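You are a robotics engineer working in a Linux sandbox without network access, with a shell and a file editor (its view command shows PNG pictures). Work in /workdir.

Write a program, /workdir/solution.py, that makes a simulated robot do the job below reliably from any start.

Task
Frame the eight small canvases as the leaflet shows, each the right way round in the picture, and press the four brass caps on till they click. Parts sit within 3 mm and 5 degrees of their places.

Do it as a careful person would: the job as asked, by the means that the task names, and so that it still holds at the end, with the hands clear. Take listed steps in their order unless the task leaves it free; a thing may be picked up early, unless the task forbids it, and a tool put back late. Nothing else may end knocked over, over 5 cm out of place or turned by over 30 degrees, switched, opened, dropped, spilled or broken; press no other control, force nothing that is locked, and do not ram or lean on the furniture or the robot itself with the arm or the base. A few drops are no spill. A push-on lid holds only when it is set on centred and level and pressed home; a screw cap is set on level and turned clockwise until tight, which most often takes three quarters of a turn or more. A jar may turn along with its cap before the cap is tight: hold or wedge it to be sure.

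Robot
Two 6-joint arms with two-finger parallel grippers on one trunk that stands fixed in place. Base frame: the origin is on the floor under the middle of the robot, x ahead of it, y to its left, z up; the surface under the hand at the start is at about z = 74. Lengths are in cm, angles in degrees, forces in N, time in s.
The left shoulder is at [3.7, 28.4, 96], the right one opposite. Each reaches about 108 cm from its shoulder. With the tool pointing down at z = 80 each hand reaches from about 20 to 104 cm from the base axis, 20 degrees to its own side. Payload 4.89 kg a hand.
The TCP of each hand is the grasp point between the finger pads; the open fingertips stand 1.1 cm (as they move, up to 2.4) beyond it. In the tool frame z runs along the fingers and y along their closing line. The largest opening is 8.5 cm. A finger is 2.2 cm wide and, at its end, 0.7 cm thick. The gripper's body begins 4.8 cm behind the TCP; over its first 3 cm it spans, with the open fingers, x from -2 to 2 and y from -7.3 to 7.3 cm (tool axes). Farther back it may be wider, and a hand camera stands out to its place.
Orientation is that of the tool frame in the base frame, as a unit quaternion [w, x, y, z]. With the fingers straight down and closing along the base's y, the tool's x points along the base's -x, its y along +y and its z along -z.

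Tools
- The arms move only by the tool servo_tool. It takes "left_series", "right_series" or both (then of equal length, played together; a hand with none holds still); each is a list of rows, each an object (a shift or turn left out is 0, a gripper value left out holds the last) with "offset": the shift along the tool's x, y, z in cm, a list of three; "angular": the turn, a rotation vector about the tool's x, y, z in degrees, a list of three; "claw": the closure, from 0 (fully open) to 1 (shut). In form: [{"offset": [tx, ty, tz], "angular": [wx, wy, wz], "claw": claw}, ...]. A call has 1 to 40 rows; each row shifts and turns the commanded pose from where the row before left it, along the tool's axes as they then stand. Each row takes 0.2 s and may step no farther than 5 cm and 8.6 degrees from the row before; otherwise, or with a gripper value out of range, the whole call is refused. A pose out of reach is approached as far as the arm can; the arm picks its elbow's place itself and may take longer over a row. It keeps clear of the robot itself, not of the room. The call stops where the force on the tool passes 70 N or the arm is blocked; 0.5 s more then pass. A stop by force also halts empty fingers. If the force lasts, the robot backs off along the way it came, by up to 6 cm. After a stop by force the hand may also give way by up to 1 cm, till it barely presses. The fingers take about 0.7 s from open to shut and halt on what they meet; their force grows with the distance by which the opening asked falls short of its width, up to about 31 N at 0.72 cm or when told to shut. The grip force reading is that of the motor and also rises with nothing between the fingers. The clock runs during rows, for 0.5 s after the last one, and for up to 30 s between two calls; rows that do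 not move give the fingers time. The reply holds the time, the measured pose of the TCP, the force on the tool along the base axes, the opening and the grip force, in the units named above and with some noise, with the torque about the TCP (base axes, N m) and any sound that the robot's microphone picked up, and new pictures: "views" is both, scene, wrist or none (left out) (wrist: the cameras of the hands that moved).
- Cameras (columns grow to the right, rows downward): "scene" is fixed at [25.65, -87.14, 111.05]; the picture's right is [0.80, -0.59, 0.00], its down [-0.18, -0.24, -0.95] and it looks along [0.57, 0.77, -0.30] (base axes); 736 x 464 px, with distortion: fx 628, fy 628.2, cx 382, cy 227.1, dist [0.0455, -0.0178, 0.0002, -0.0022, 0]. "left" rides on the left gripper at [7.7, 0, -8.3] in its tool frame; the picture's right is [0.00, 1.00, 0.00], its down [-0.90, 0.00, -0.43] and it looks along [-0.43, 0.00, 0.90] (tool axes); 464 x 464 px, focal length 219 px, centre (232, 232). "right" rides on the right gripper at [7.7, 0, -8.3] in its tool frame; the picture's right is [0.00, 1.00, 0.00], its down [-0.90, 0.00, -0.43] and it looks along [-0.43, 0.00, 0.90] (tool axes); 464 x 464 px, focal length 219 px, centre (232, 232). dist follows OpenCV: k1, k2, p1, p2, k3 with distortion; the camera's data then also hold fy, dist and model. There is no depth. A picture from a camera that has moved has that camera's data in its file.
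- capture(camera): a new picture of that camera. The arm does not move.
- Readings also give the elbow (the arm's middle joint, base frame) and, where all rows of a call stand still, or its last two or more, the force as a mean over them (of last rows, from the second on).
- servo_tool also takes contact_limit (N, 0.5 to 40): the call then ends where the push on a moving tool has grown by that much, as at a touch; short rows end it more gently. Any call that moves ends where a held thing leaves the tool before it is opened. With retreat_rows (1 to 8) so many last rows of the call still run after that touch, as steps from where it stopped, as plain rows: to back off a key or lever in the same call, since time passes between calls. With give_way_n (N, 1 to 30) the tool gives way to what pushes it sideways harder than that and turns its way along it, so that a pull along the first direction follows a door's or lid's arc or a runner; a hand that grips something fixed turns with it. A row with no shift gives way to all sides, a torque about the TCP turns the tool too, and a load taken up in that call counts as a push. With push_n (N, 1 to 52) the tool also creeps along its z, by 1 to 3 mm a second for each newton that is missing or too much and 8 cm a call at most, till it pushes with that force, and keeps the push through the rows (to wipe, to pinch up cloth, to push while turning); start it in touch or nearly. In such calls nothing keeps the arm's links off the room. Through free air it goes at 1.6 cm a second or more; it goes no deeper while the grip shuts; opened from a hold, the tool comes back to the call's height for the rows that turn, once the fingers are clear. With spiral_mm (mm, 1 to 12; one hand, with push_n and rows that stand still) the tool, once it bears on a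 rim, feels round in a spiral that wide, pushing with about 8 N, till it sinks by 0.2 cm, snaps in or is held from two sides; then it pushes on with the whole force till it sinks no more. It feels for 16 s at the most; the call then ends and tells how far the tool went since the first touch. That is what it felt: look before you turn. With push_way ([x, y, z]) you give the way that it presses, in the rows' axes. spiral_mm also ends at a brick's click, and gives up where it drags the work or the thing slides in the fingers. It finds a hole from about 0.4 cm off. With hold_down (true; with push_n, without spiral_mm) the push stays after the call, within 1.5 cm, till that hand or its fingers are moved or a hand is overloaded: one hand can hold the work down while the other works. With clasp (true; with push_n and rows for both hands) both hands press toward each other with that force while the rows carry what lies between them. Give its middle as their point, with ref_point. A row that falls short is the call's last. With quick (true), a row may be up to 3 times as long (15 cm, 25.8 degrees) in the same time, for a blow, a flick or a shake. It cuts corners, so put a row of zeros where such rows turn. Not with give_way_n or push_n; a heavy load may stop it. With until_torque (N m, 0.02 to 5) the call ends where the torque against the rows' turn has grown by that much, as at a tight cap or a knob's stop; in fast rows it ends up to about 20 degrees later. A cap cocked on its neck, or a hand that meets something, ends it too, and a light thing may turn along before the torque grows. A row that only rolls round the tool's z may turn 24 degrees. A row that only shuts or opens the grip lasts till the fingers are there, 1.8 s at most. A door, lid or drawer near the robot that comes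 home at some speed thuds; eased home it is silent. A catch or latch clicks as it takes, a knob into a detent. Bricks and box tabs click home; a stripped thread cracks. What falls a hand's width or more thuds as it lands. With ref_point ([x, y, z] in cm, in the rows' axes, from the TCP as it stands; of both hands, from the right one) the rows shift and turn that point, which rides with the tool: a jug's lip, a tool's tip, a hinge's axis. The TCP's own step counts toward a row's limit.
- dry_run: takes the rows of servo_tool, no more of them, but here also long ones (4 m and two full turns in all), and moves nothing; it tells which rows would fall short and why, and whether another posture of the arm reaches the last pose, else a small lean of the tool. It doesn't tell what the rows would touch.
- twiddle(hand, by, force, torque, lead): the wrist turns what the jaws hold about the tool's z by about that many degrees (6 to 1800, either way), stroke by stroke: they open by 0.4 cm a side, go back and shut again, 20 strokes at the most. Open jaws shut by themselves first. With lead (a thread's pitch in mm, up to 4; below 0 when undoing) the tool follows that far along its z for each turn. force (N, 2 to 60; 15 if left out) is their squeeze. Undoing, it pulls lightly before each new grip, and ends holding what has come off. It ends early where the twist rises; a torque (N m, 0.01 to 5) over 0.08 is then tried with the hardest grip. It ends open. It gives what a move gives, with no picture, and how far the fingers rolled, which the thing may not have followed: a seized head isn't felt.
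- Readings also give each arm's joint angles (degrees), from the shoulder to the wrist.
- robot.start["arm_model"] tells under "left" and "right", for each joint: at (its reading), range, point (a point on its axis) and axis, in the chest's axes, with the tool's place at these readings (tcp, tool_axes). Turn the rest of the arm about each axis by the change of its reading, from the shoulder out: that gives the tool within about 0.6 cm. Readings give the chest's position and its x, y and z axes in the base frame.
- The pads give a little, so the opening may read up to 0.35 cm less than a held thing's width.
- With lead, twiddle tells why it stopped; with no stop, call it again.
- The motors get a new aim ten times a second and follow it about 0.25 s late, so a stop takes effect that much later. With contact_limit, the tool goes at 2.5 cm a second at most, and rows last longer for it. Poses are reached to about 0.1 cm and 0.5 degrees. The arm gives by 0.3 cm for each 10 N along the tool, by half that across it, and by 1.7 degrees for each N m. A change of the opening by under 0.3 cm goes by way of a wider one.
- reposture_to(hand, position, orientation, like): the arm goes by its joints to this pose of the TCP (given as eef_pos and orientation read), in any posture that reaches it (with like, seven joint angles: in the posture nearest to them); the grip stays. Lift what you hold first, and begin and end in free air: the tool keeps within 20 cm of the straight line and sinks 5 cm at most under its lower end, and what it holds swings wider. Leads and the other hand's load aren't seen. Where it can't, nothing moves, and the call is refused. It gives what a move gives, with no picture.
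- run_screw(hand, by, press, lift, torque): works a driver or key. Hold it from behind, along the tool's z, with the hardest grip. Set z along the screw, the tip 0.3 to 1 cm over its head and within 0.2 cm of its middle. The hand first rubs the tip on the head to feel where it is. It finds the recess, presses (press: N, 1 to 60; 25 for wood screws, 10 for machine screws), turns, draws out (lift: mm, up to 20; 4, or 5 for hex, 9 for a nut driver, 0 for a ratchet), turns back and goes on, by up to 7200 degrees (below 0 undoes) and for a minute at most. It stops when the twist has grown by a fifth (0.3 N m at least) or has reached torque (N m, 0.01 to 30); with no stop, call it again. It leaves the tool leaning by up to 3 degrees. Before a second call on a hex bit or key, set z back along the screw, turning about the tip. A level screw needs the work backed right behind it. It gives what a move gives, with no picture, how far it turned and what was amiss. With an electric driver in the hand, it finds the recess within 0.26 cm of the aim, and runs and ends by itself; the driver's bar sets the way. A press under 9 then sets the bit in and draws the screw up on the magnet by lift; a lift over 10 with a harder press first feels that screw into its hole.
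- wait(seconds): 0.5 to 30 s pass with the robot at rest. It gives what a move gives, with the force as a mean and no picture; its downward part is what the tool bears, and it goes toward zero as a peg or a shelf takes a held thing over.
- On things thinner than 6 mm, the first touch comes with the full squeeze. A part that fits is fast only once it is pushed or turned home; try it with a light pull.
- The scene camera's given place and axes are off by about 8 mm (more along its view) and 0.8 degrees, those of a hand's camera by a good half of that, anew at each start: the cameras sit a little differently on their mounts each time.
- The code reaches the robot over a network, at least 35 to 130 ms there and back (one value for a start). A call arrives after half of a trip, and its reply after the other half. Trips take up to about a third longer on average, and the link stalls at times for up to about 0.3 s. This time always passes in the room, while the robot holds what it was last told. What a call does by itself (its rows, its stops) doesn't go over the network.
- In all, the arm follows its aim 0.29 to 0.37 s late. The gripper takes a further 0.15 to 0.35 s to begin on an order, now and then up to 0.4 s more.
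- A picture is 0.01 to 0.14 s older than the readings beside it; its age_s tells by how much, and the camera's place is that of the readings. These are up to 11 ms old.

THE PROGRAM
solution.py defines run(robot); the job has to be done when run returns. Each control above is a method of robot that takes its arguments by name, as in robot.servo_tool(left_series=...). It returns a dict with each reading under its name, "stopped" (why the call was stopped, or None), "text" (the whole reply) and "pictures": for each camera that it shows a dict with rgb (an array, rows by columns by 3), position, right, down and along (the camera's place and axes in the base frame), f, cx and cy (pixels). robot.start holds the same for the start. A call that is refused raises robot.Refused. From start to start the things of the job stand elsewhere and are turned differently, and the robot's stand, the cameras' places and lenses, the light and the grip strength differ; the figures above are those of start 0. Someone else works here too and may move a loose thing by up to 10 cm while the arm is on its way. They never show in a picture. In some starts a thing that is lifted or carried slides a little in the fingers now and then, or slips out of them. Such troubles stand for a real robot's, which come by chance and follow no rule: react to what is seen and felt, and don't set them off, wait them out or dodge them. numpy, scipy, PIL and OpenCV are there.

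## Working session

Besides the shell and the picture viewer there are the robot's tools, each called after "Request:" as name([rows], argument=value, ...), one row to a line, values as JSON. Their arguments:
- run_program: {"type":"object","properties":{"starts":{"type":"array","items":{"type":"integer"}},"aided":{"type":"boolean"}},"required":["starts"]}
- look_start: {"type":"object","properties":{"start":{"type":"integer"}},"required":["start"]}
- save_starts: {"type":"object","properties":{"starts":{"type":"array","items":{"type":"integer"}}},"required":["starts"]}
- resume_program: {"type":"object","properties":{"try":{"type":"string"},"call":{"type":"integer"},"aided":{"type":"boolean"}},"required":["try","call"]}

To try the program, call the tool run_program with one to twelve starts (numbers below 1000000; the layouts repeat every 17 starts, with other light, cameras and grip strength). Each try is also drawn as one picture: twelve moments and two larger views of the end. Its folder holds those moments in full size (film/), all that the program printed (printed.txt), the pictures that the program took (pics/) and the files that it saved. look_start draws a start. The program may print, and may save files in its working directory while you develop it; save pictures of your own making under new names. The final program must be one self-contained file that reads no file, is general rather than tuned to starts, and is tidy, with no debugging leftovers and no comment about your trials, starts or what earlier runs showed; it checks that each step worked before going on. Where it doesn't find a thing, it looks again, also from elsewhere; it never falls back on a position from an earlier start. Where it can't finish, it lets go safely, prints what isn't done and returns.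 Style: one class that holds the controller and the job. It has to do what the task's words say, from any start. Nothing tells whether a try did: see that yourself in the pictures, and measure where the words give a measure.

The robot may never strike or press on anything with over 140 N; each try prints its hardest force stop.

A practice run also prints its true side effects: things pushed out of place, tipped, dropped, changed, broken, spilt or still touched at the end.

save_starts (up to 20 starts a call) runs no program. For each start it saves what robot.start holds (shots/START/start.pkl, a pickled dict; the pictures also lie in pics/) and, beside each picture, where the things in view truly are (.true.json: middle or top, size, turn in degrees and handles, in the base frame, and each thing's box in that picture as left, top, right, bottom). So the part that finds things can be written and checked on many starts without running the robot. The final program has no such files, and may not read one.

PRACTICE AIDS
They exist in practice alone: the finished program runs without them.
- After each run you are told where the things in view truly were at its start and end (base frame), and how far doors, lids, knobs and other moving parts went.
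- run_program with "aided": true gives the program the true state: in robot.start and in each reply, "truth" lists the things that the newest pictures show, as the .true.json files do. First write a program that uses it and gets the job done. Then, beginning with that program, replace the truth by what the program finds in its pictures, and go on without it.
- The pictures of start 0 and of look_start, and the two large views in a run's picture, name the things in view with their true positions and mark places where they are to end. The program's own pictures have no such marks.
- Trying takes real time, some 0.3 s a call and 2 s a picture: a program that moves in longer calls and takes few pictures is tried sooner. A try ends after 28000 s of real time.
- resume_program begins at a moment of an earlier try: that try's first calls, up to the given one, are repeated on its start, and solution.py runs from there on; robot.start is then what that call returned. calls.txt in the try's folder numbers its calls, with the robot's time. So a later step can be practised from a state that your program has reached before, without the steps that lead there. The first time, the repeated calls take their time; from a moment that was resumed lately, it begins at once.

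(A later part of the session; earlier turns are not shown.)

Request:
run_program(starts=[0,3,4], aided=true)

```text
start 0: the program ran to its end; ended at 503 s after 263 calls; force stops 0; side effects: none; picture: runs/014_start0/film.png
truly, at the start (base frame, cm): backing board middle [81.3, -1.7, 76.2], turned -88.0 degrees; blue mini canvas middle [76.7, 50.5, 74.8], turned -102.0 degrees; yellow mini canvas middle [70.0, 21.1, 74.8], turned -154.0 degrees; orange mini canvas middle [92.0, 33.7, 74.8], turned 83.0 degrees; purple mini canvas middle [82.1, 18.7, 74.8], turned 86.0 degrees; teal mini canvas middle [93.6, 23.0, 74.8], turned -74.0 degrees; green mini canvas middle [66.3, 50.7, 74.8], turned -116.0 degrees; brown mini canvas middle [77.9, 41.0, 74.8], turned -63.0 degrees; red mini canvas middle [81.2, 30.7, 74.8], turned -99.0 degrees; long frame rail middle [82.0, -22.1, 75.2], turned 2.0 degrees; long frame rail middle [80.8, -28.0, 75.2], turned -1.0 degrees; short frame rail middle [77.5, -35.0, 75.2], turned -5.0 degrees; short frame rail middle [73.4, -46.7, 75.2], turned -141.0 degrees; corner cap middle [92.7, -31.9, 74.8], turned -74.0 degrees; corner cap middle [88.1, -42.2, 74.8], turned -53.0 degrees; corner cap middle [109.0, -34.3, 74.8], turned 73.0 degrees
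truly, at the end (base frame, cm): backing board middle [78.4, -3.6, 76.2], turned -88.0 degrees; blue mini canvas middle [76.7, 50.5, 74.8], turned -102.0 degrees; yellow mini canvas middle [70.0, 21.1, 74.8], turned -154.0 degrees; orange mini canvas middle [92.0, 33.7, 74.8], turned 83.0 degrees; purple mini canvas middle [82.1, 18.7, 74.8], turned 86.0 degrees; teal mini canvas middle [93.6, 23.0, 74.8], turned -74.0 degrees; green mini canvas middle [66.3, 50.7, 74.8], turned -116.0 degrees; brown mini canvas middle [77.9, 41.0, 74.8], turned -63.0 degrees; red mini canvas middle [81.2, 30.7, 74.8], turned -99.0 degrees; long frame rail middle [67.9, -4.0, 76.3], turned 92.0 degrees; long frame rail middle [88.9, -3.3, 76.3], turned 92.0 degrees; short frame rail middle [78.9, -18.1, 76.3], turned 2.0 degrees; short frame rail middle [77.9, 10.8, 76.3], turned -178.0 degrees; corner cap middle [92.7, -31.9, 74.8], turned -74.0 degrees; corner cap middle [67.4, 10.5, 78.3], turned -12.0 degrees; corner cap middle [68.3, -18.4, 78.3], turned -150.0 degrees
%.1fs'%(time.time()-t)); return r
                     ~~~~~~~~~~~~^^^^^^
  File "/workdir/dev/src.py", line 992, in plan
    raise RuntimeError('no grip reaches it')
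RuntimeError: no grip reaches it

start 3: the program ran to its end; ended at 1273 s after 581 calls; force stops 0; side effects: none; picture: runs/014_start3/film.png
truly, at the start (base frame, cm): backing board middle [83.0, 14.6, 76.2], turned -92.0 degrees; blue mini canvas middle [91.6, 60.9, 74.8], turned -75.0 degrees; yellow mini canvas middle [65.0, 41.3, 74.8], turned -155.0 degrees; orange mini canvas middle [91.6, 49.3, 74.8], turned -60.0 degrees; purple mini canvas middle [77.1, 37.4, 74.8], turned 88.0 degrees; teal mini canvas middle [95.3, 38.9, 74.8], turned 116.0 degrees; green mini canvas middle [71.5, 66.1, 74.8], turned -36.0 degrees; brown mini canvas middle [68.9, 54.1, 74.8], turned 85.0 degrees; red mini canvas middle [79.9, 44.5, 74.8], turned -85.0 degrees; long frame rail middle [86.6, -6.8, 75.2], turned 3.0 degrees; long frame rail middle [79.6, -14.3, 75.2], turned -1.0 degrees; short frame rail middle [76.5, -18.5, 75.2], turned 1.0 degrees; short frame rail middle [73.4, -25.9, 75.2], turned 3.0 degrees; corner cap middle [92.7, -19.2, 74.8], turned -88.0 degrees; corner cap middle [90.8, -24.0, 74.8], turned -109.0 degrees; corner cap middle [105.9, -19.3, 74.8], turned -104.0 degrees
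truly, at the end (base frame, cm): backing board middle [77.2, 10.5, 76.2], turned -87.0 degrees; blue mini canvas middle [91.6, 60.9, 74.8], turned -75.0 degrees; yellow mini canvas middle [65.0, 42.1, 74.8], turned -155.0 degrees; orange mini canvas middle [91.6, 49.3, 74.8], turned -60.0 degrees; purple mini canvas middle [77.1, 37.4, 74.8], turned 88.0 degrees; teal mini canvas middle [95.3, 38.9, 74.8], turned 116.0 degrees; green mini canvas middle [71.5, 66.1, 74.8], turned -36.0 degrees; brown mini canvas middle [68.9, 54.1, 74.8], turned 85.0 degrees; red mini canvas middle [79.9, 44.5, 74.8], turned -85.0 degrees; long frame rail middle [87.7, 11.0, 76.3], turned -87.0 degrees; long frame rail middle [66.6, 10.0, 76.3], turned 93.0 degrees; short frame rail middle [77.8, -3.9, 76.3], turned 3.0 degrees; short frame rail middle [73.5, 31.3, 76.4], turned -47.0 degrees; corner cap middle [67.3, -4.4, 78.3], turned -81.0 degrees; corner cap middle [65.9, 24.5, 78.2], turned -62.0 degrees; corner cap middle [87.0, 25.5, 78.2], turned -87.0 degrees
short rail: it would not go home
short rail: it is nowhere to be seen
short rail: it is nowhere to be seen
short rail: it is nowhere to be seen
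short rail: it is nowhere to be seen
short rail: it is nowhere to be seen

start 4: the program ran to its end; ended at 727 s after 398 calls; force stops 0; side effects: none; picture: runs/014_start4/film.png
truly, at the start (base frame, cm): backing board middle [80.9, 4.7, 76.2], turned -22.0 degrees; blue mini canvas middle [81.8, 50.5, 74.8], turned 166.0 degrees; yellow mini canvas middle [70.3, 29.2, 74.8], turned 99.0 degrees; orange mini canvas middle [93.9, 38.6, 74.8], turned -38.0 degrees; purple mini canvas middle [81.3, 27.5, 74.8], turned 75.0 degrees; teal mini canvas middle [91.7, 26.2, 74.8], turned -80.0 degrees; green mini canvas middle [68.8, 52.4, 74.8], turned 101.0 degrees; brown mini canvas middle [69.0, 43.0, 74.8], turned -27.0 degrees; red mini canvas middle [81.4, 38.5, 74.8], turned -67.0 degrees; long frame rail middle [79.5, -16.6, 75.2], turned 6.0 degrees; long frame rail middle [82.9, -22.7, 75.2], turned 1.0 degrees; short frame rail middle [77.6, -28.4, 75.2], turned -3.0 degrees; short frame rail middle [88.4, -43.7, 75.2], turned -173.0 degrees; corner cap middle [97.9, -17.6, 74.8], turned -50.0 degrees; corner cap middle [81.8, -37.1, 74.8], turned 62.0 degrees; corner cap middle [102.0, -28.5, 74.8], turned 111.0 degrees
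truly, at the end (base frame, cm): backing board middle [79.5, -0.2, 76.2], turned -4.0 degrees; blue mini canvas middle [81.8, 50.5, 74.8], turned 166.0 degrees; yellow mini canvas middle [70.3, 29.2, 74.8], turned 99.0 degrees; orange mini canvas middle [93.9, 38.6, 74.8], turned -38.0 degrees; purple mini canvas middle [81.3, 27.5, 74.8], turned 75.0 degrees; teal mini canvas middle [91.7, 26.2, 74.8], turned -80.0 degrees; green mini canvas middle [68.8, 52.4, 74.8], turned 101.0 degrees; brown mini canvas middle [69.0, 43.0, 74.8], turned -27.0 degrees; red mini canvas middle [81.4, 38.5, 74.8], turned -67.0 degrees; long frame rail middle [78.7, -10.7, 76.3], turned -4.0 degrees; long frame rail middle [80.2, 10.4, 76.3], turned -4.0 degrees; short frame rail middle [93.9, -1.1, 76.3], turned -94.0 degrees; short frame rail middle [65.0, 0.8, 76.3], turned -94.0 degrees; corner cap middle [97.9, -17.6, 74.8], turned -50.0 degrees; corner cap middle [64.4, -9.8, 78.3], turned 83.0 degrees; corner cap middle [65.7, 11.3, 78.4], turned 134.0 degrees
short rail: it would not go home
ev/exp.py", line 19, in cap
    plan=d.pick(part); held=d.held; hand=held.hand
  File "/workdir/dev/src.py", line 1112, in pick
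    raise RuntimeError('it keeps moving')
RuntimeError: it keeps moving
```

```bash
cd /workdir/runs; for s in 0 3 4; do echo S$s; grep "EXP\|RECOVER\|Error\|END\|station" 014_start$s/log.txt | cut -c1-130; done
```

```text
S0
  72 #27 station (81.32 -1.67 74.00 y-88.16 t0.0) -> (78.32 -3.67 74.00 y-88.16 t0.0)
 114 #34 station (78.32 -3.61 74.00 y-88.11 t0.0) -> (78.32 -3.61 74.00 y-88.11 t0.0)
 139 #46 EXP 0 0 0 | 0.07 0.07 0.05 z -0.54 -0.54  Tp 0.04 Tz 0.01 F [.17 -.81 -.80]
 149 #52 EXP 0 0 0.1 | 0.02 -0.06 0.07 z -0.47 -0.43  Tp 0.08 Tz -0.05 F [.51 .38 -.40]
 164 #63 EXP 0 0 -0.1 | -0.04 -0.02 -0.06 z -0.43 -0.47  Tp 0.05 Tz 0.01 F [-.43 -.89 -1.80]
 172 #68 EXP 0 0.1 0 | -0.00 0.07 0.01 z -0.39 -0.43  Tp 0.04 Tz 0.00 F [-.17 .91 -.90]
 184 #76 EXP 0 -0.1 0 | -0.04 -0.03 0.11 z -0.51 -0.47  Tp 0.03 Tz -0.20 F [-.56 1.12 .50]
 192 #81 EXP 0.1 0 0 | 0.07 0.01 -0.04 z -0.44 -0.40  Tp 0.03 Tz 0.00 F [.27 -.81 -1.80]
 201 #86 EXP -0.1 0 0 | -0.06 -0.03 -0.07 z -0.38 -0.34  Tp 0.01 Tz -0.01 F [.49 -.22 -.60]
 209 #91 EXP 0 0 0.2 | 0.08 -0.03 0.29 z -0.51 -0.23  Tp -0.35 Tz 0.01 F [-1.72 -.54 2.00]
 218 #97 EXP 0 0 -0.2 | 0.06 -0.05 -0.21 z -0.47 -0.22  Tp -0.26 Tz 0.03 F [.81 .37 -.10]
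 227 #102 EXP 0 0.2 0 | 0.09 0.23 0.04 z -0.30 -0.51  Tp 0.33 Tz -0.01 F [.70 -.02 1.90]
 237 #109 EXP 0 -0.2 0 | -0.09 -0.20 -0.05 z -0.29 -0.54  Tp 0.32 Tz 0.00 F [.70 .08 2.00]
 246 #116 EXP 0.2 0 0 | 0.10 -0.03 0.03 z 0.41 0.41 STOP Tp -0.10 Tz -0.09 F [-1.10 .04 1.10]
 259 #126 EXP -0.2 0 0 | -0.25 -0.04 -0.05 z -0.06 0.02 STOP Tp -0.28 Tz -0.04 F [-.54 -1.18 .10]
    raise RuntimeError('no grip reaches it')
RuntimeError: no grip reaches it
 503 #263 END real 715s cpu 46s
S3
  73 #27 station (82.96 14.55 74.00 y-91.61 t0.0) -> (76.96 10.55 74.00 y-87.61 t0.0)
 118 #34 station (77.13 10.55 74.00 y-87.42 t0.0) -> (77.13 10.55 74.00 y-87.42 t0.0)
 246 #99 EXP 0 0 0 | 0.02 0.03 0.06 z -0.24 -0.36  Tp 0.30 Tz 0.01 F [-.46 -1.28 3.20]
 263 #110 EXP 0 0 0.1 | 0.07 -0.03 0.13 z -0.42 -0.29  Tp -0.26 Tz -0.14 F [-1.14 -.75 1.80]
 273 #116 EXP 0 0 -0.1 | -0.01 0.07 -0.06 z -0.44 -0.48  Tp 0.01 Tz 0.00 F [.38 -.42 -.60]
 283 #121 EXP 0 0.1 0 | 0.00 0.13 0.07 z -0.45 -0.32 STOP Tp 0.01 Tz 0.01 F [1.57 -2.87 -1.30]
 299 #132 EXP 0 -0.1 0 | 0.09 -0.10 -0.03 z -0.57 -0.57  Tp 0.00 Tz 0.00 F [-.89 .34 -.20]
 312 #140 EXP 0.1 0 0 | 0.02 0.04 -0.01 z -0.50 -0.54  Tp 0.06 Tz 0.06 F [-.38 .52 -.20]
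 321 #145 EXP -0.1 0 0 | -0.10 -0.01 -0.09 z 0.02 -0.10 STOP Tp 0.13 Tz 0.00 F [.43 .78 .90]
 330 #150 EXP 0 0 0.2 | 0.01 0.02 0.23 z -0.11 -0.07 STOP Tp 0.11 Tz -0.04 F [.99 -.34 1.30]
 340 #156 EXP 0 0 -0.2 | -0.03 0.11 -0.06 z -0.11 -0.15 STOP Tp 0.09 Tz 0.10 F [.87 -.64 .90]
 349 #161 EXP 0 0.2 0 | 0.06 0.08 -0.04 z -0.45 -0.49  Tp 0.05 Tz 0.25 F [-.45 -1.08 -.40]
 358 #166 EXP 0 -0.2 0 | -0.00 -0.23 0.00 z -0.15 -0.27 STOP Tp 0.03 Tz -0.01 F [1.52 .54 .20]
 366 #171 EXP 0.2 0 0 | 0.13 0.03 0.06 z -0.27 -0.01 STOP Tp -0.01 Tz 0.00 F [-1.62 -.33 .60]
 380 #180 EXP -0.2 0 0 | -0.24 -0.01 0.02 z -0.10 0.03 STOP Tp -0.10 Tz 0.01 F [-1.12 -.55 1.80]
 552 #261 RECOVER RuntimeError('it would not go home')
 660 #308 RECOVER RuntimeError('it is nowhere to be seen')
 762 #348 RECOVER RuntimeError('it is nowhere to be seen')
 863 #388 RECOVER RuntimeError('it is nowhere to be seen')
 964 #428 RECOVER RuntimeError('it is nowhere to be seen')
1063 #468 RECOVER RuntimeError('it is nowhere to be seen')
1273 #581 END real 1677s cpu 113s
S4
  70 #27 station (80.95 4.69 74.00 y-21.80 t0.0) -> (79.95 -0.31 74.00 y-1.80 t0.0)
 118 #34 station (80.07 -0.32 74.00 y-2.24 t0.0) -> (80.07 -0.32 74.00 y-2.24 t0.0)
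 141 #46 EXP 0 0 0 | 0.01 -0.03 -0.02 z -0.46 -0.41  Tp 0.06 Tz 0.02 F [.42 -.38 -1.60]
 155 #57 EXP 0 0 0.1 | 0.01 0.03 0.07 z -0.60 -0.55  Tp 0.06 Tz -0.01 F [.16 1.01 -1.10]
 170 #68 EXP 0 0 -0.1 | 0.03 -0.01 0.04 z -0.55 -0.56  Tp 0.05 Tz 0.03 F [.13 -.70 -1.80]
 184 #79 EXP 0 0.1 0 | 0.03 0.08 0.07 z -0.47 -0.48  Tp 0.08 Tz 0.03 F [-.30 -2.31 .30]
 198 #89 EXP 0 -0.1 0 | -0.00 -0.08 0.07 z -0.46 -0.46  Tp 0.05 Tz -0.04 F [.38 .42 -1.50]
 212 #100 EXP 0.1 0 0 | 0.11 0.04 -0.09 z -0.53 -0.53  Tp 0.03 Tz 0.05 F [.18 .51 -.80]
 226 #111 EXP -0.1 0 0 | -0.03 -0.10 0.01 z 0.02 0.01 STOP Tp 0.17 Tz -0.03 F [.18 .41 .10]
 240 #122 EXP 0 0 0.2 | 0.03 -0.06 0.10 z -0.56 -0.62  Tp 0.02 Tz -0.11 F [-.10 .10 -.70]
 251 #129 EXP 0 0 -0.2 | 0.08 0.02 -0.15 z -0.50 -0.33  Tp -0.02 Tz 0.14 F [.47 .82 -.80]
 265 #140 EXP 0 0.2 0 | 0.03 0.09 0.07 z -0.55 -0.41  Tp 0.01 Tz 0.18 F [.59 -2.18 -2.10]
 276 #148 EXP 0 -0.2 0 | 0.07 -0.14 0.06 z -0.46 -0.42  Tp 0.04 Tz -0.06 F [.14 3.61 .70]
 284 #153 EXP 0.2 0 0 | 0.30 -0.04 -0.02 z 0.09 0.19 STOP Tp -0.15 Tz -0.02 F [.43 -.58 .20]
 291 #158 EXP -0.2 0 0 | -0.07 0.05 0.08 z 0.05 0.15 STOP Tp -0.19 Tz 0.04 F [2.09 .29 1.50]
 453 #260 RECOVER RuntimeError('it would not go home')
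    raise RuntimeError('it keeps moving')
RuntimeError: it keeps moving
 727 #398 END real 1043s cpu 57s
```

```bash
cd /workdir/dev; ls; wc -l a_head.py b_geo.py c_vis.py d_ctl.py e_job.py; cat a_head.py b_geo.py
```

```text
__pycache__
a_head.py
b_geo.py
c_vis.py
cal.pkl
d_ctl.py
dbg.py
e_job.py
exp.py
mk.sh
off.py
resume.txt
show.py
src.py
src_old.py
t_bev.py
t_bev2.py
t_cal.py
t_cal2.py
t_col.py
t_dim.py
t_edge.py
t_face.py
t_find.py
t_hole.py
t_pin.py
t_rail.py
t_res.py
t_stock.py
t_tr.py
tex.pkl
   88 a_head.py
  292 b_geo.py
  298 c_vis.py
  274 d_ctl.py
  345 e_job.py
 1297 total
"""Frame eight mini canvases on their backing board and press the corner caps on.

Lengths are in cm, angles in degrees. A pose is a 4 x 4 matrix in the base frame. A thing's
own frame has its origin under its middle, z up and, for the board and rails, x lengthwise.
"""
from itertools import product
from types import SimpleNamespace

import cv2
import numpy as np
from scipy.spatial import ConvexHull, cKDTree
from scipy.spatial.transform import Rotation

TABLE = 74.0
ROOM = ((50, 122), (-80, 84))
SURVEYS = ((70, 6), (78, 14), (62, -4))
SIDES = {'left': 1, 'right': -1}
OPEN = 8.55
CAMERA = (7.7, 0.0, -8.3)
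CAMERA_AXES = np.array([[0, -0.9023, -0.4311], [1, 0, 0], [0, -0.4311, 0.9023]])

# The kit.
BOARD = (30.8, 23.0, 1.06)
BLOCK = (3.3, 5.8, 0.95)
CANVAS = (5.06, 7.56, 1.53)
RAILS = {'long rail': (30.86, 1.96, 2.33), 'short rail': (23.06, 1.96, 2.33)}
CAP = (1.7, 1.7, 1.6)
SLOTS = [(x, y) for y in (4.45, -4.45) for x in (-9.6, -3.2, 3.2, 9.6)]
PINS = [(x, y) for x in (-14.45, 14.45) for y in (-10.55, 10.55)]
PIN_TOP = 4.4

# The picture in reading order, the order in which the leaflet lays it, and a sketch of it.
COLOURS = ['blue', 'yellow', 'orange', 'purple', 'teal', 'green', 'brown', 'red']
LAYING = ['purple', 'orange', 'yellow', 'blue', 'red', 'brown', 'green', 'teal']
SKETCH = """
bbbbbbbbbb yyyyyyyyyy yyoooooooo pppppppppp
bbb.bbb.bb yyyyyyyyyy yooooooooo ppppp..ppp
bb.......b yyyyyyyyyy oooooooooo ppppp..ppp
b......... .yyyyyyyyy oooooooooo ppppp...pp
bbbbb..... .yyyyyyyyy oooooooooo oppppp..pp
bbbbbbbbbb yyyyyyyyyo oooooooooo oppppppppp
bbbbbbbbbb yyyyyyyyyo oooooooooo pppppppppp
bbbbbbbbbb yyyyyyyyyy oooooooooo pppppppppp
bbbbbbbbbb yyyyyyyyyy oooooooooo oppppppppp
bbbbbbbbbb yy.....yyy oooooooooo pppppppppp
bbbbbbbbbb yy.....yyy oooo#ooooo pppppppppp
bbbbbbbbby yy.....yyy yooooooooo pp#pp#####
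bb####bbby yyy....o## oooooooooo p#########
########by ooy####### ###o##oo## ##########
########## ########## ########## ##########
tttttttttt tggggggggg nnnn#nnnnn rrrrrrrrrr
ttttt-tttt tggggggggg nnnn#nnnnn rrrrrrrrrr
ttttt-tttt tggggggggg nnnn##nnnn rrrrrrrrrr
tttt..tttt tggggggggg nnnn#nnnnn rrrrrrrrrr
ttt...tttt gggggggggg nnnn#nnnnn rrrrrrrrrr
tttttttttt gggggggggg nnnn#nnnnn rrrrr-rrr-
tttttttttt gggggggggg nnnnn#nnnn rrr-------
tttttttttt gggggggggg nnnn##nn-- ----------
tttttttttt gggggggggg nnnn#nn--- -rrrrrrrrr
tttttttttt gggggggggg nnnnn----- rrrrrrrrrr
tttttttttg gggggggggg nnn-n--nnn rrrrrrrrrr
tttttttttg ggggggg--g -------nnn rrrrrrrrrr
tttttttttg gg-------- ---nnnnnnn rrrrrrrrrr
ttttttttgg g---g---g- nnnnnnnnnn rrrrrrrrrr
ttttttttg- ----gggggg nnnnnnnnnn rrrrrrrrrr
"""
LETTERS = dict(zip('byoptgnr.-#', COLOURS + ['white', 'cream', 'slate']))

# How things look in a picture that is scaled to make the table white.
PAINTS = {
    'table': (0.9, 0.9, 0.9), 'board': (0.28, 0.28, 0.28), 'hole': (0.3, 0.3, 0.3),
    'block': (0.9, 0.75, 0.54), 'rail': (0.76, 0.57, 0.37), 'brass': (0.55, 0.42, 0.15),
    'steel': (0.5, 0.5, 0.5), 'blue': (0.26, 0.41, 0.82), 'yellow': (1.05, 0.92, 0.3),
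    'orange': (1.02, 0.52, 0.2), 'purple': (0.51, 0.34, 0.7), 'teal': (0.22, 0.65, 0.7),
    'green': (0.35, 0.65, 0.39), 'brown': (0.57, 0.41, 0.31), 'red': (0.9, 0.27, 0.26),
    'white': (1.08, 1.08, 1.08), 'cream': (1.05, 0.98, 0.78), 'slate': (0.26, 0.29, 0.33),
}

# Edges are told by their change of hue more than of brightness, which shadows upset.
SHADE_IGNORED = {'board': [0.9], 'rail': [0.9], 'canvas': [0.0, 0.9], 'cap': [0.0, 0.9]}

# How far a fit may move a pose: along and about the thing's x, y and z.
STEADY = np.array([0.03, 0.03, 1e-4, 1e-4, 1e-4, 0.12])
SEATED = np.array([0.2, 0.2, 0.2, 1.0, 1.0, 1.0])
LYING = np.array([2.0, 2.0, 1e-4, 1e-4, 1e-4, 15.0])
IN_HAND = {'rail': np.array([[0.5, 0.1, 1e-4, 1e-4, 1e-4, 0.6], [0.8, 0.1, 0.6, 1e-4, 6.0, 0.6]]),
           'cap': np.array([[0.1, 0.1, 1e-4, 1e-4, 1e-4, 1e-4], [0.3, 0.3, 0.3, 1e-4, 1e-4, 1e-4]])}
FREE = np.array([2.0, 2.0, 1.0, 10.0, 10.0, 15.0])


# ---------------------------------------------------------------- geometry

def flat(x=0.0, y=0.0, z=0.0, yaw=0.0):
    """The level pose at a point, turned about z."""
    c, s = np.cos(np.radians(yaw)), np.sin(np.radians(yaw))
    return np.array([[c, -s, 0, x], [s, c, 0, y], [0, 0, 1, z], [0, 0, 0, 1.0]])


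def framed(place, axes):
    pose = np.eye(4)
    pose[:3, :3], pose[:3, 3] = axes, place
    return pose


def stepped(step):
    """The pose made of a shift and a rotation vector, six numbers in all."""
    return framed(step[:3], Rotation.from_rotvec(np.array(step[3:], float), degrees=True).as_matrix())


def step_between(first, second):
    """The shift and rotation vector, in the first pose's axes, that lead to the second."""
    step = inverse(first) @ second
    return np.r_[step[:3, 3], Rotation.from_matrix(step[:3, :3]).as_rotvec(degrees=True)]


def inverse(pose):
    return framed(-pose[:3, 3] @ pose[:3, :3], pose[:3, :3].T)


def carried(pose, points):
    return np.asarray(points) @ pose[:3, :3].T + pose[:3, 3]


def raised(pose, by):
    return flat(z=by) @ pose


def yaw_of(pose):
    return np.degrees(np.arctan2(pose[1, 0] - pose[0, 1], pose[0, 0] + pose[1, 1]))


def levelled(pose, z):
    return flat(*pose[:2, 3], z, yaw_of(pose))


def tilt_of(pose):
    return np.degrees(np.arccos(np.clip(pose[2, 2], -1, 1)))


def wrapped(angle):
    return (angle + 180) % 360 - 180


def unit(vectors):
    return vectors / (np.linalg.norm(vectors, axis=-1, keepdims=True) + 1e-12)


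def ramp(values, zero, one):
    return np.clip((values - zero) / (one - zero), 0, 1)


def corners(low, high):
    return np.array(list(product(*zip(low, high))), float)


def slab(size, x=0.0, y=0.0, z=0.0):
    """The corners of a box that stands on the given point."""
    length, width, height = size
    return corners((x - length / 2, y - width / 2, z), (x + length / 2, y + width / 2, z + height))


def ring(radius, x, y, z, count=16):
    angles = np.arange(count) * 2 * np.pi / count
    return np.c_[x + radius * np.cos(angles), y + radius * np.sin(angles), np.full(count, z)]


# ---------------------------------------------------------------- models of the parts

def ridge_points(points, spacing=0.2):
    """Rows of (point, direction, two face normals) along the edges of a convex solid."""
    hull = ConvexHull(points)
    rows = []
    for face, others in enumerate(hull.neighbors):
        for corner, other in enumerate(others):
            normals = hull.equations[[face, other], :3]
            if face < other and normals[0] @ normals[1] < 0.9999:
                a, b = points[np.delete(hull.simplices[face], corner)]
                length = np.linalg.norm(b - a)
                count = int(np.clip(length / spacing, 1, 60))
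                ends = min(0.15 / length, 0.3)
                shares = ends + (1 - 2 * ends) * (np.arange(count) + 0.5) / count
                rows += [[a + share * (b - a), unit(b - a), *normals] for share in shares]
    return np.array(rows)


def skin_points(low, high):
    """Points all over a box, 0.7 apart at most."""
    lines = [np.linspace(a, b, int((b - a) / 0.7) + 2) for a, b in zip(low, high)]
    points = np.array(list(product(*lines)))
    return points[((points == low) | (points == high)).any(1)]


def new_thing(name, kind, size, solids, holes=(), screens=()):
    """A thing made of convex solids, each given as (corner points, paint).

    Holes are (x, z) of their rims in the first solid. Screens are further solids whose edges
    are not used to find the thing.
    """
    ridges = [(ridge_points(points), index) for index, (points, _) in enumerate(solids)]
    for x, z in holes:
        out = ring(1.0, 0, 0, 0, 24)
        up = np.tile((0, 0, 1.0), (24, 1))
        ridges.append((np.stack([(x, 0, z) + 0.385 * out, np.cross(up, out), up, -up - 0.01 * out], 1), -1))
    solids = [*solids, *screens]
    return SimpleNamespace(
        name=name, kind=kind, size=np.array(size), solids=solids, pose=None, place=None,
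        skin=np.concatenate([skin_points(points.min(0), points.max(0)) for points, _ in solids]),
        low=np.array([points.min(0) for points, _ in solids]),
        high=np.array([points.max(0) for points, _ in solids]),
        paints=np.array([PAINTS[paint] for _, paint in solids]),
        ridges=np.concatenate([rows for rows, _ in ridges]),
        owners=np.concatenate([np.full(len(rows), index) for rows, index in ridges]))


def new_board(pose=None, fitted=()):
    """The board with its blocks and pins and the parts that are fitted to it."""
    length, width, height = BLOCK
    solids = [(slab(BOARD), 'board')]
    for x, y in SLOTS:
        foot = slab((length, width, height - 0.3), x, y, BOARD[2])
        crown = slab((length - 0.33, width - 0.33, height), x, y, BOARD[2])
        solids.append((np.r_[foot, crown], 'block'))
    screens = [(slab((0.55, 0.55, PIN_TOP - BOARD[2]), x, y, BOARD[2]), 'steel') for x, y in PINS]
    for part in fitted:
        (solids if part.kind == 'rail' else screens).extend(
            (carried(part.place, points), paint) for points, paint in part.solids)
    board = new_thing('board', 'board', BOARD, solids, screens=screens)
    crisp = (board.owners == 0) | (board.ridges[:, 0, 2] > BOARD[2] + height - 0.31)
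    board.pose, board.ridges, board.owners = pose, board.ridges[crisp], board.owners[crisp]
    return board


def new_canvas(colour):
    canvas = new_thing(colour, 'canvas', CANVAS, [(slab(CANVAS), colour)])
    row, column = divmod(COLOURS.index(colour), 4)
    lines = SKETCH.split()[60 * row + column:60 * (row + 1):4]
    canvas.sketch = np.float32([[PAINTS[LETTERS[letter]] for letter in line] for line in lines])
    return canvas


def new_rail(name):
    """A long rail has its half laps below, a short one above."""
    length, width, height = RAILS[name]
    lap = 0 if name == 'long rail' else height / 2
    solids = [(slab((length, width, height / 2), z=lap), 'rail'),
              (slab((length - 2 * width, width, height / 2), z=height / 2 - lap), 'rail')]
    holes = [(end * (length - width) / 2, lap + height / 2) for end in (-1, 1)]
    return new_thing(name, 'rail', RAILS[name], solids, holes)


def new_cap():
    profile = [(0.8, 0.0), (0.84, 0.2), (0.84, 1.13), (0.67, 1.36), (0.38, 1.52), (0.1, 1.57)]
    points = np.concatenate([ring(radius, 0, 0, z, 24) for radius, z in profile])
    return new_thing('cap', 'cap', CAP, [(points, 'brass')])


# ---------------------------------------------------------------- arm and gripper

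def fingertip(gap):
    """How far the fingertips stand beyond the TCP at this opening."""
    return np.sqrt(5.75 ** 2 - (gap / 2 - 0.55) ** 2) - 3.3


def pointing(x, y, z, yaw=0.0, lean=0.0, roll=0.0):
    """A tool pose with the fingers down. At yaw 0 the camera is on the -x side. Lean swings the
    fingertips away from the camera's side, roll swings them along the closing line."""
    return flat(x, y, z, yaw) @ stepped([0, 0, 0, 0, 180 - lean, 0]) @ stepped([0, 0, 0, roll, 0, 0])


def backed(tool, by):
    return tool @ flat(z=-by)


def camera_at(x, y, z, yaw=0.0, lean=0.0):
    """The tool pose that puts the hand's camera at a point."""
    return pointing(x, y, z, yaw, lean) @ inverse(flat(*CAMERA))


def gripper_boxes(least, most):
    """Low and high corners of boxes round one half of a gripper that opens from least to most."""
    inner, outer, tip = least / 2, most / 2, fingertip(least)
    return np.array([
        [(-1.1, inner, tip - 1.5), (1.1, outer + 0.7, tip)],
        [(-1.1, inner, tip - 4.0), (1.1, outer + 1.5, tip - 1.4)],
        [(-2.0, 0.0, -4.8), (2.0, min(outer + 4.0, 7.3), tip - 4.2)],
        [(-2.0, 0.0, -7.8), (2.0, 7.3, -4.8)],
        [(-4.5, 0.0, -26.0), (4.5, 5.0, -7.0)],
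        [(4.0, 0.0, -12.0), (10.6, 2.8, -7.0)]]).transpose(1, 0, 2)


def distance_to_boxes(points, low, high):
    """The least distance from any of the points to any of the boxes; below 0 if one is inside."""
    if not len(points):
        return np.inf
    beyond = np.maximum(low[:, None] - points, points - high[:, None])
    return (np.linalg.norm(np.maximum(beyond, 0), axis=2) + np.minimum(beyond.max(2), 0)).min()


def arm_measures(start, hand):
    """The few lengths of an arm that decide what it can reach."""
    model = start['arm_model'][hand]
    points, normal = np.array(model['point']), np.array(model['axis'][1])
    tcp = np.array(model['tcp'])
    along = unit(tcp - points[6])
    wrist = tcp + along * ((points[5] - tcp) @ along)

    def apart(a, b):
        return np.linalg.norm(np.cross(a - b, normal))

    return SimpleNamespace(
        base=points[0] + start['chest position'], side=(wrist - points[0]) @ normal,
        span=apart(points[1], points[3]) + apart(points[3], points[4]),
        link=apart(points[4], wrist), tool=np.linalg.norm(tcp - wrist))


def posture(arm, tool):
    """The reach to spare, the heading of the arm's plane and the last joint's angle."""
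    along = tool[:3, 2]
    wrist = tool[:3, 3] - arm.tool * along - arm.base
    heading = np.arctan2(wrist[1], wrist[0]) - np.arcsin(np.clip(arm.side / np.hypot(*wrist[:2]), -1, 1))
    ahead = np.array([np.cos(heading), np.sin(heading), 0.0])
    link = unit(-along[2] * ahead + (0, 0, along @ ahead))
    spare = arm.span - np.hypot((wrist - arm.link * link) @ ahead, wrist[2] - arm.link * link[2])
    return spare, np.degrees(heading), np.degrees(np.arctan2(-link @ tool[:3, 1], -link @ tool[:3, 0]))


def strain(arm, tool):
    """How awkward it is to work at a pose and a little above it; infinite if out of reach."""
    spare, _, roll = posture(arm, raised(tool, 5))
    if spare < 0.6 or abs(roll) > 168:
        return np.inf
    return 2 * np.exp(-spare / 1.2) + 0.5 * (roll / 150) ** 2


def path(arm, start, goal, pace=4.5):
    """Poses from start to goal. The tool turns the way round that its last joint allows."""
    (_, *first), (_, *last) = posture(arm, start), posture(arm, goal)
    turn = sum(last) - sum(first)
    turn += wrapped(yaw_of(goal @ inverse(start)) - turn)
    rest = step_between(flat(yaw=turn) @ start, goal) * (0, 0, 0, 1, 1, 1)
    shift = goal[:3, 3] - start[:3, 3]
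    count = int(max(np.linalg.norm(shift) / pace, (abs(turn) + np.linalg.norm(rest)) / 8) + 0.999) or 1
    return [framed(start[:3, 3] + share * shift,
                   (flat(yaw=share * turn) @ start @ stepped(share * rest))[:3, :3])
            for share in np.arange(1, count + 1) / count]


def grips(part):
    """Ways to hold a level part: the tool's pose in the part's frame, width, style and cost.

    Grips of one style leave the part sitting alike in the fingers. A rail is held towards one
    end, so that the hand's camera sees that end.
    """
    if part.kind == 'canvas':
        ways, low = [(90, CANVAS[0]), (270, CANVAS[0]), (0, CANVAS[1]), (180, CANVAS[1])], 0.7
    elif part.kind == 'rail':
        ways, low = [(0, part.size[1]), (180, part.size[1])], 0.6
    else:
        ways, low = [(yaw, CAP[0]) for yaw in range(0, 360, 15)], 0.25
    slants = [(lean, 0) for lean in range(-42, 28, 6)]
    if part.kind == 'rail':
        slants += [(0, roll) for roll in (-28, -22, -16, -10, 10, 16, 22, 28)]
    found = []
    for (yaw, width), (lean, roll) in product(ways, slants):
        sine, cosine = np.sin(np.radians(lean)), np.cos(np.radians(lean))
        opening = min(width + 1.0, OPEN)
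        ahead = 0.9 * sine
        height = low + (1.1 if part.kind == 'cap' else 0.6) * abs(sine)
        if part.kind == 'rail':
            above = 10.7 * cosine - 7.7 * sine + height - part.size[2]
            sight = 7.7 * cosine + 10.7 * sine + above * np.tan(np.radians(18 - lean))
            ahead = min(sight - part.size[0] / 2 - 0.3, 0.0)
        if roll:
            height, opening = 0.3 + 2.5 * abs(np.sin(np.radians(roll))), 3.8
        tool = backed(flat(yaw=yaw) @ pointing(ahead, 0, height, 0, lean, roll), fingertip(width))
        found.append(SimpleNamespace(
            tool=tool, width=width, opening=opening, rolled=bool(roll),
            style=(yaw if part.kind == 'canvas' else 0, lean, roll),
            cost=(lean / 20) ** 2 + 2.5 * (width > 7) + (10 + abs(roll) / 4) * bool(roll)))
    return found
```

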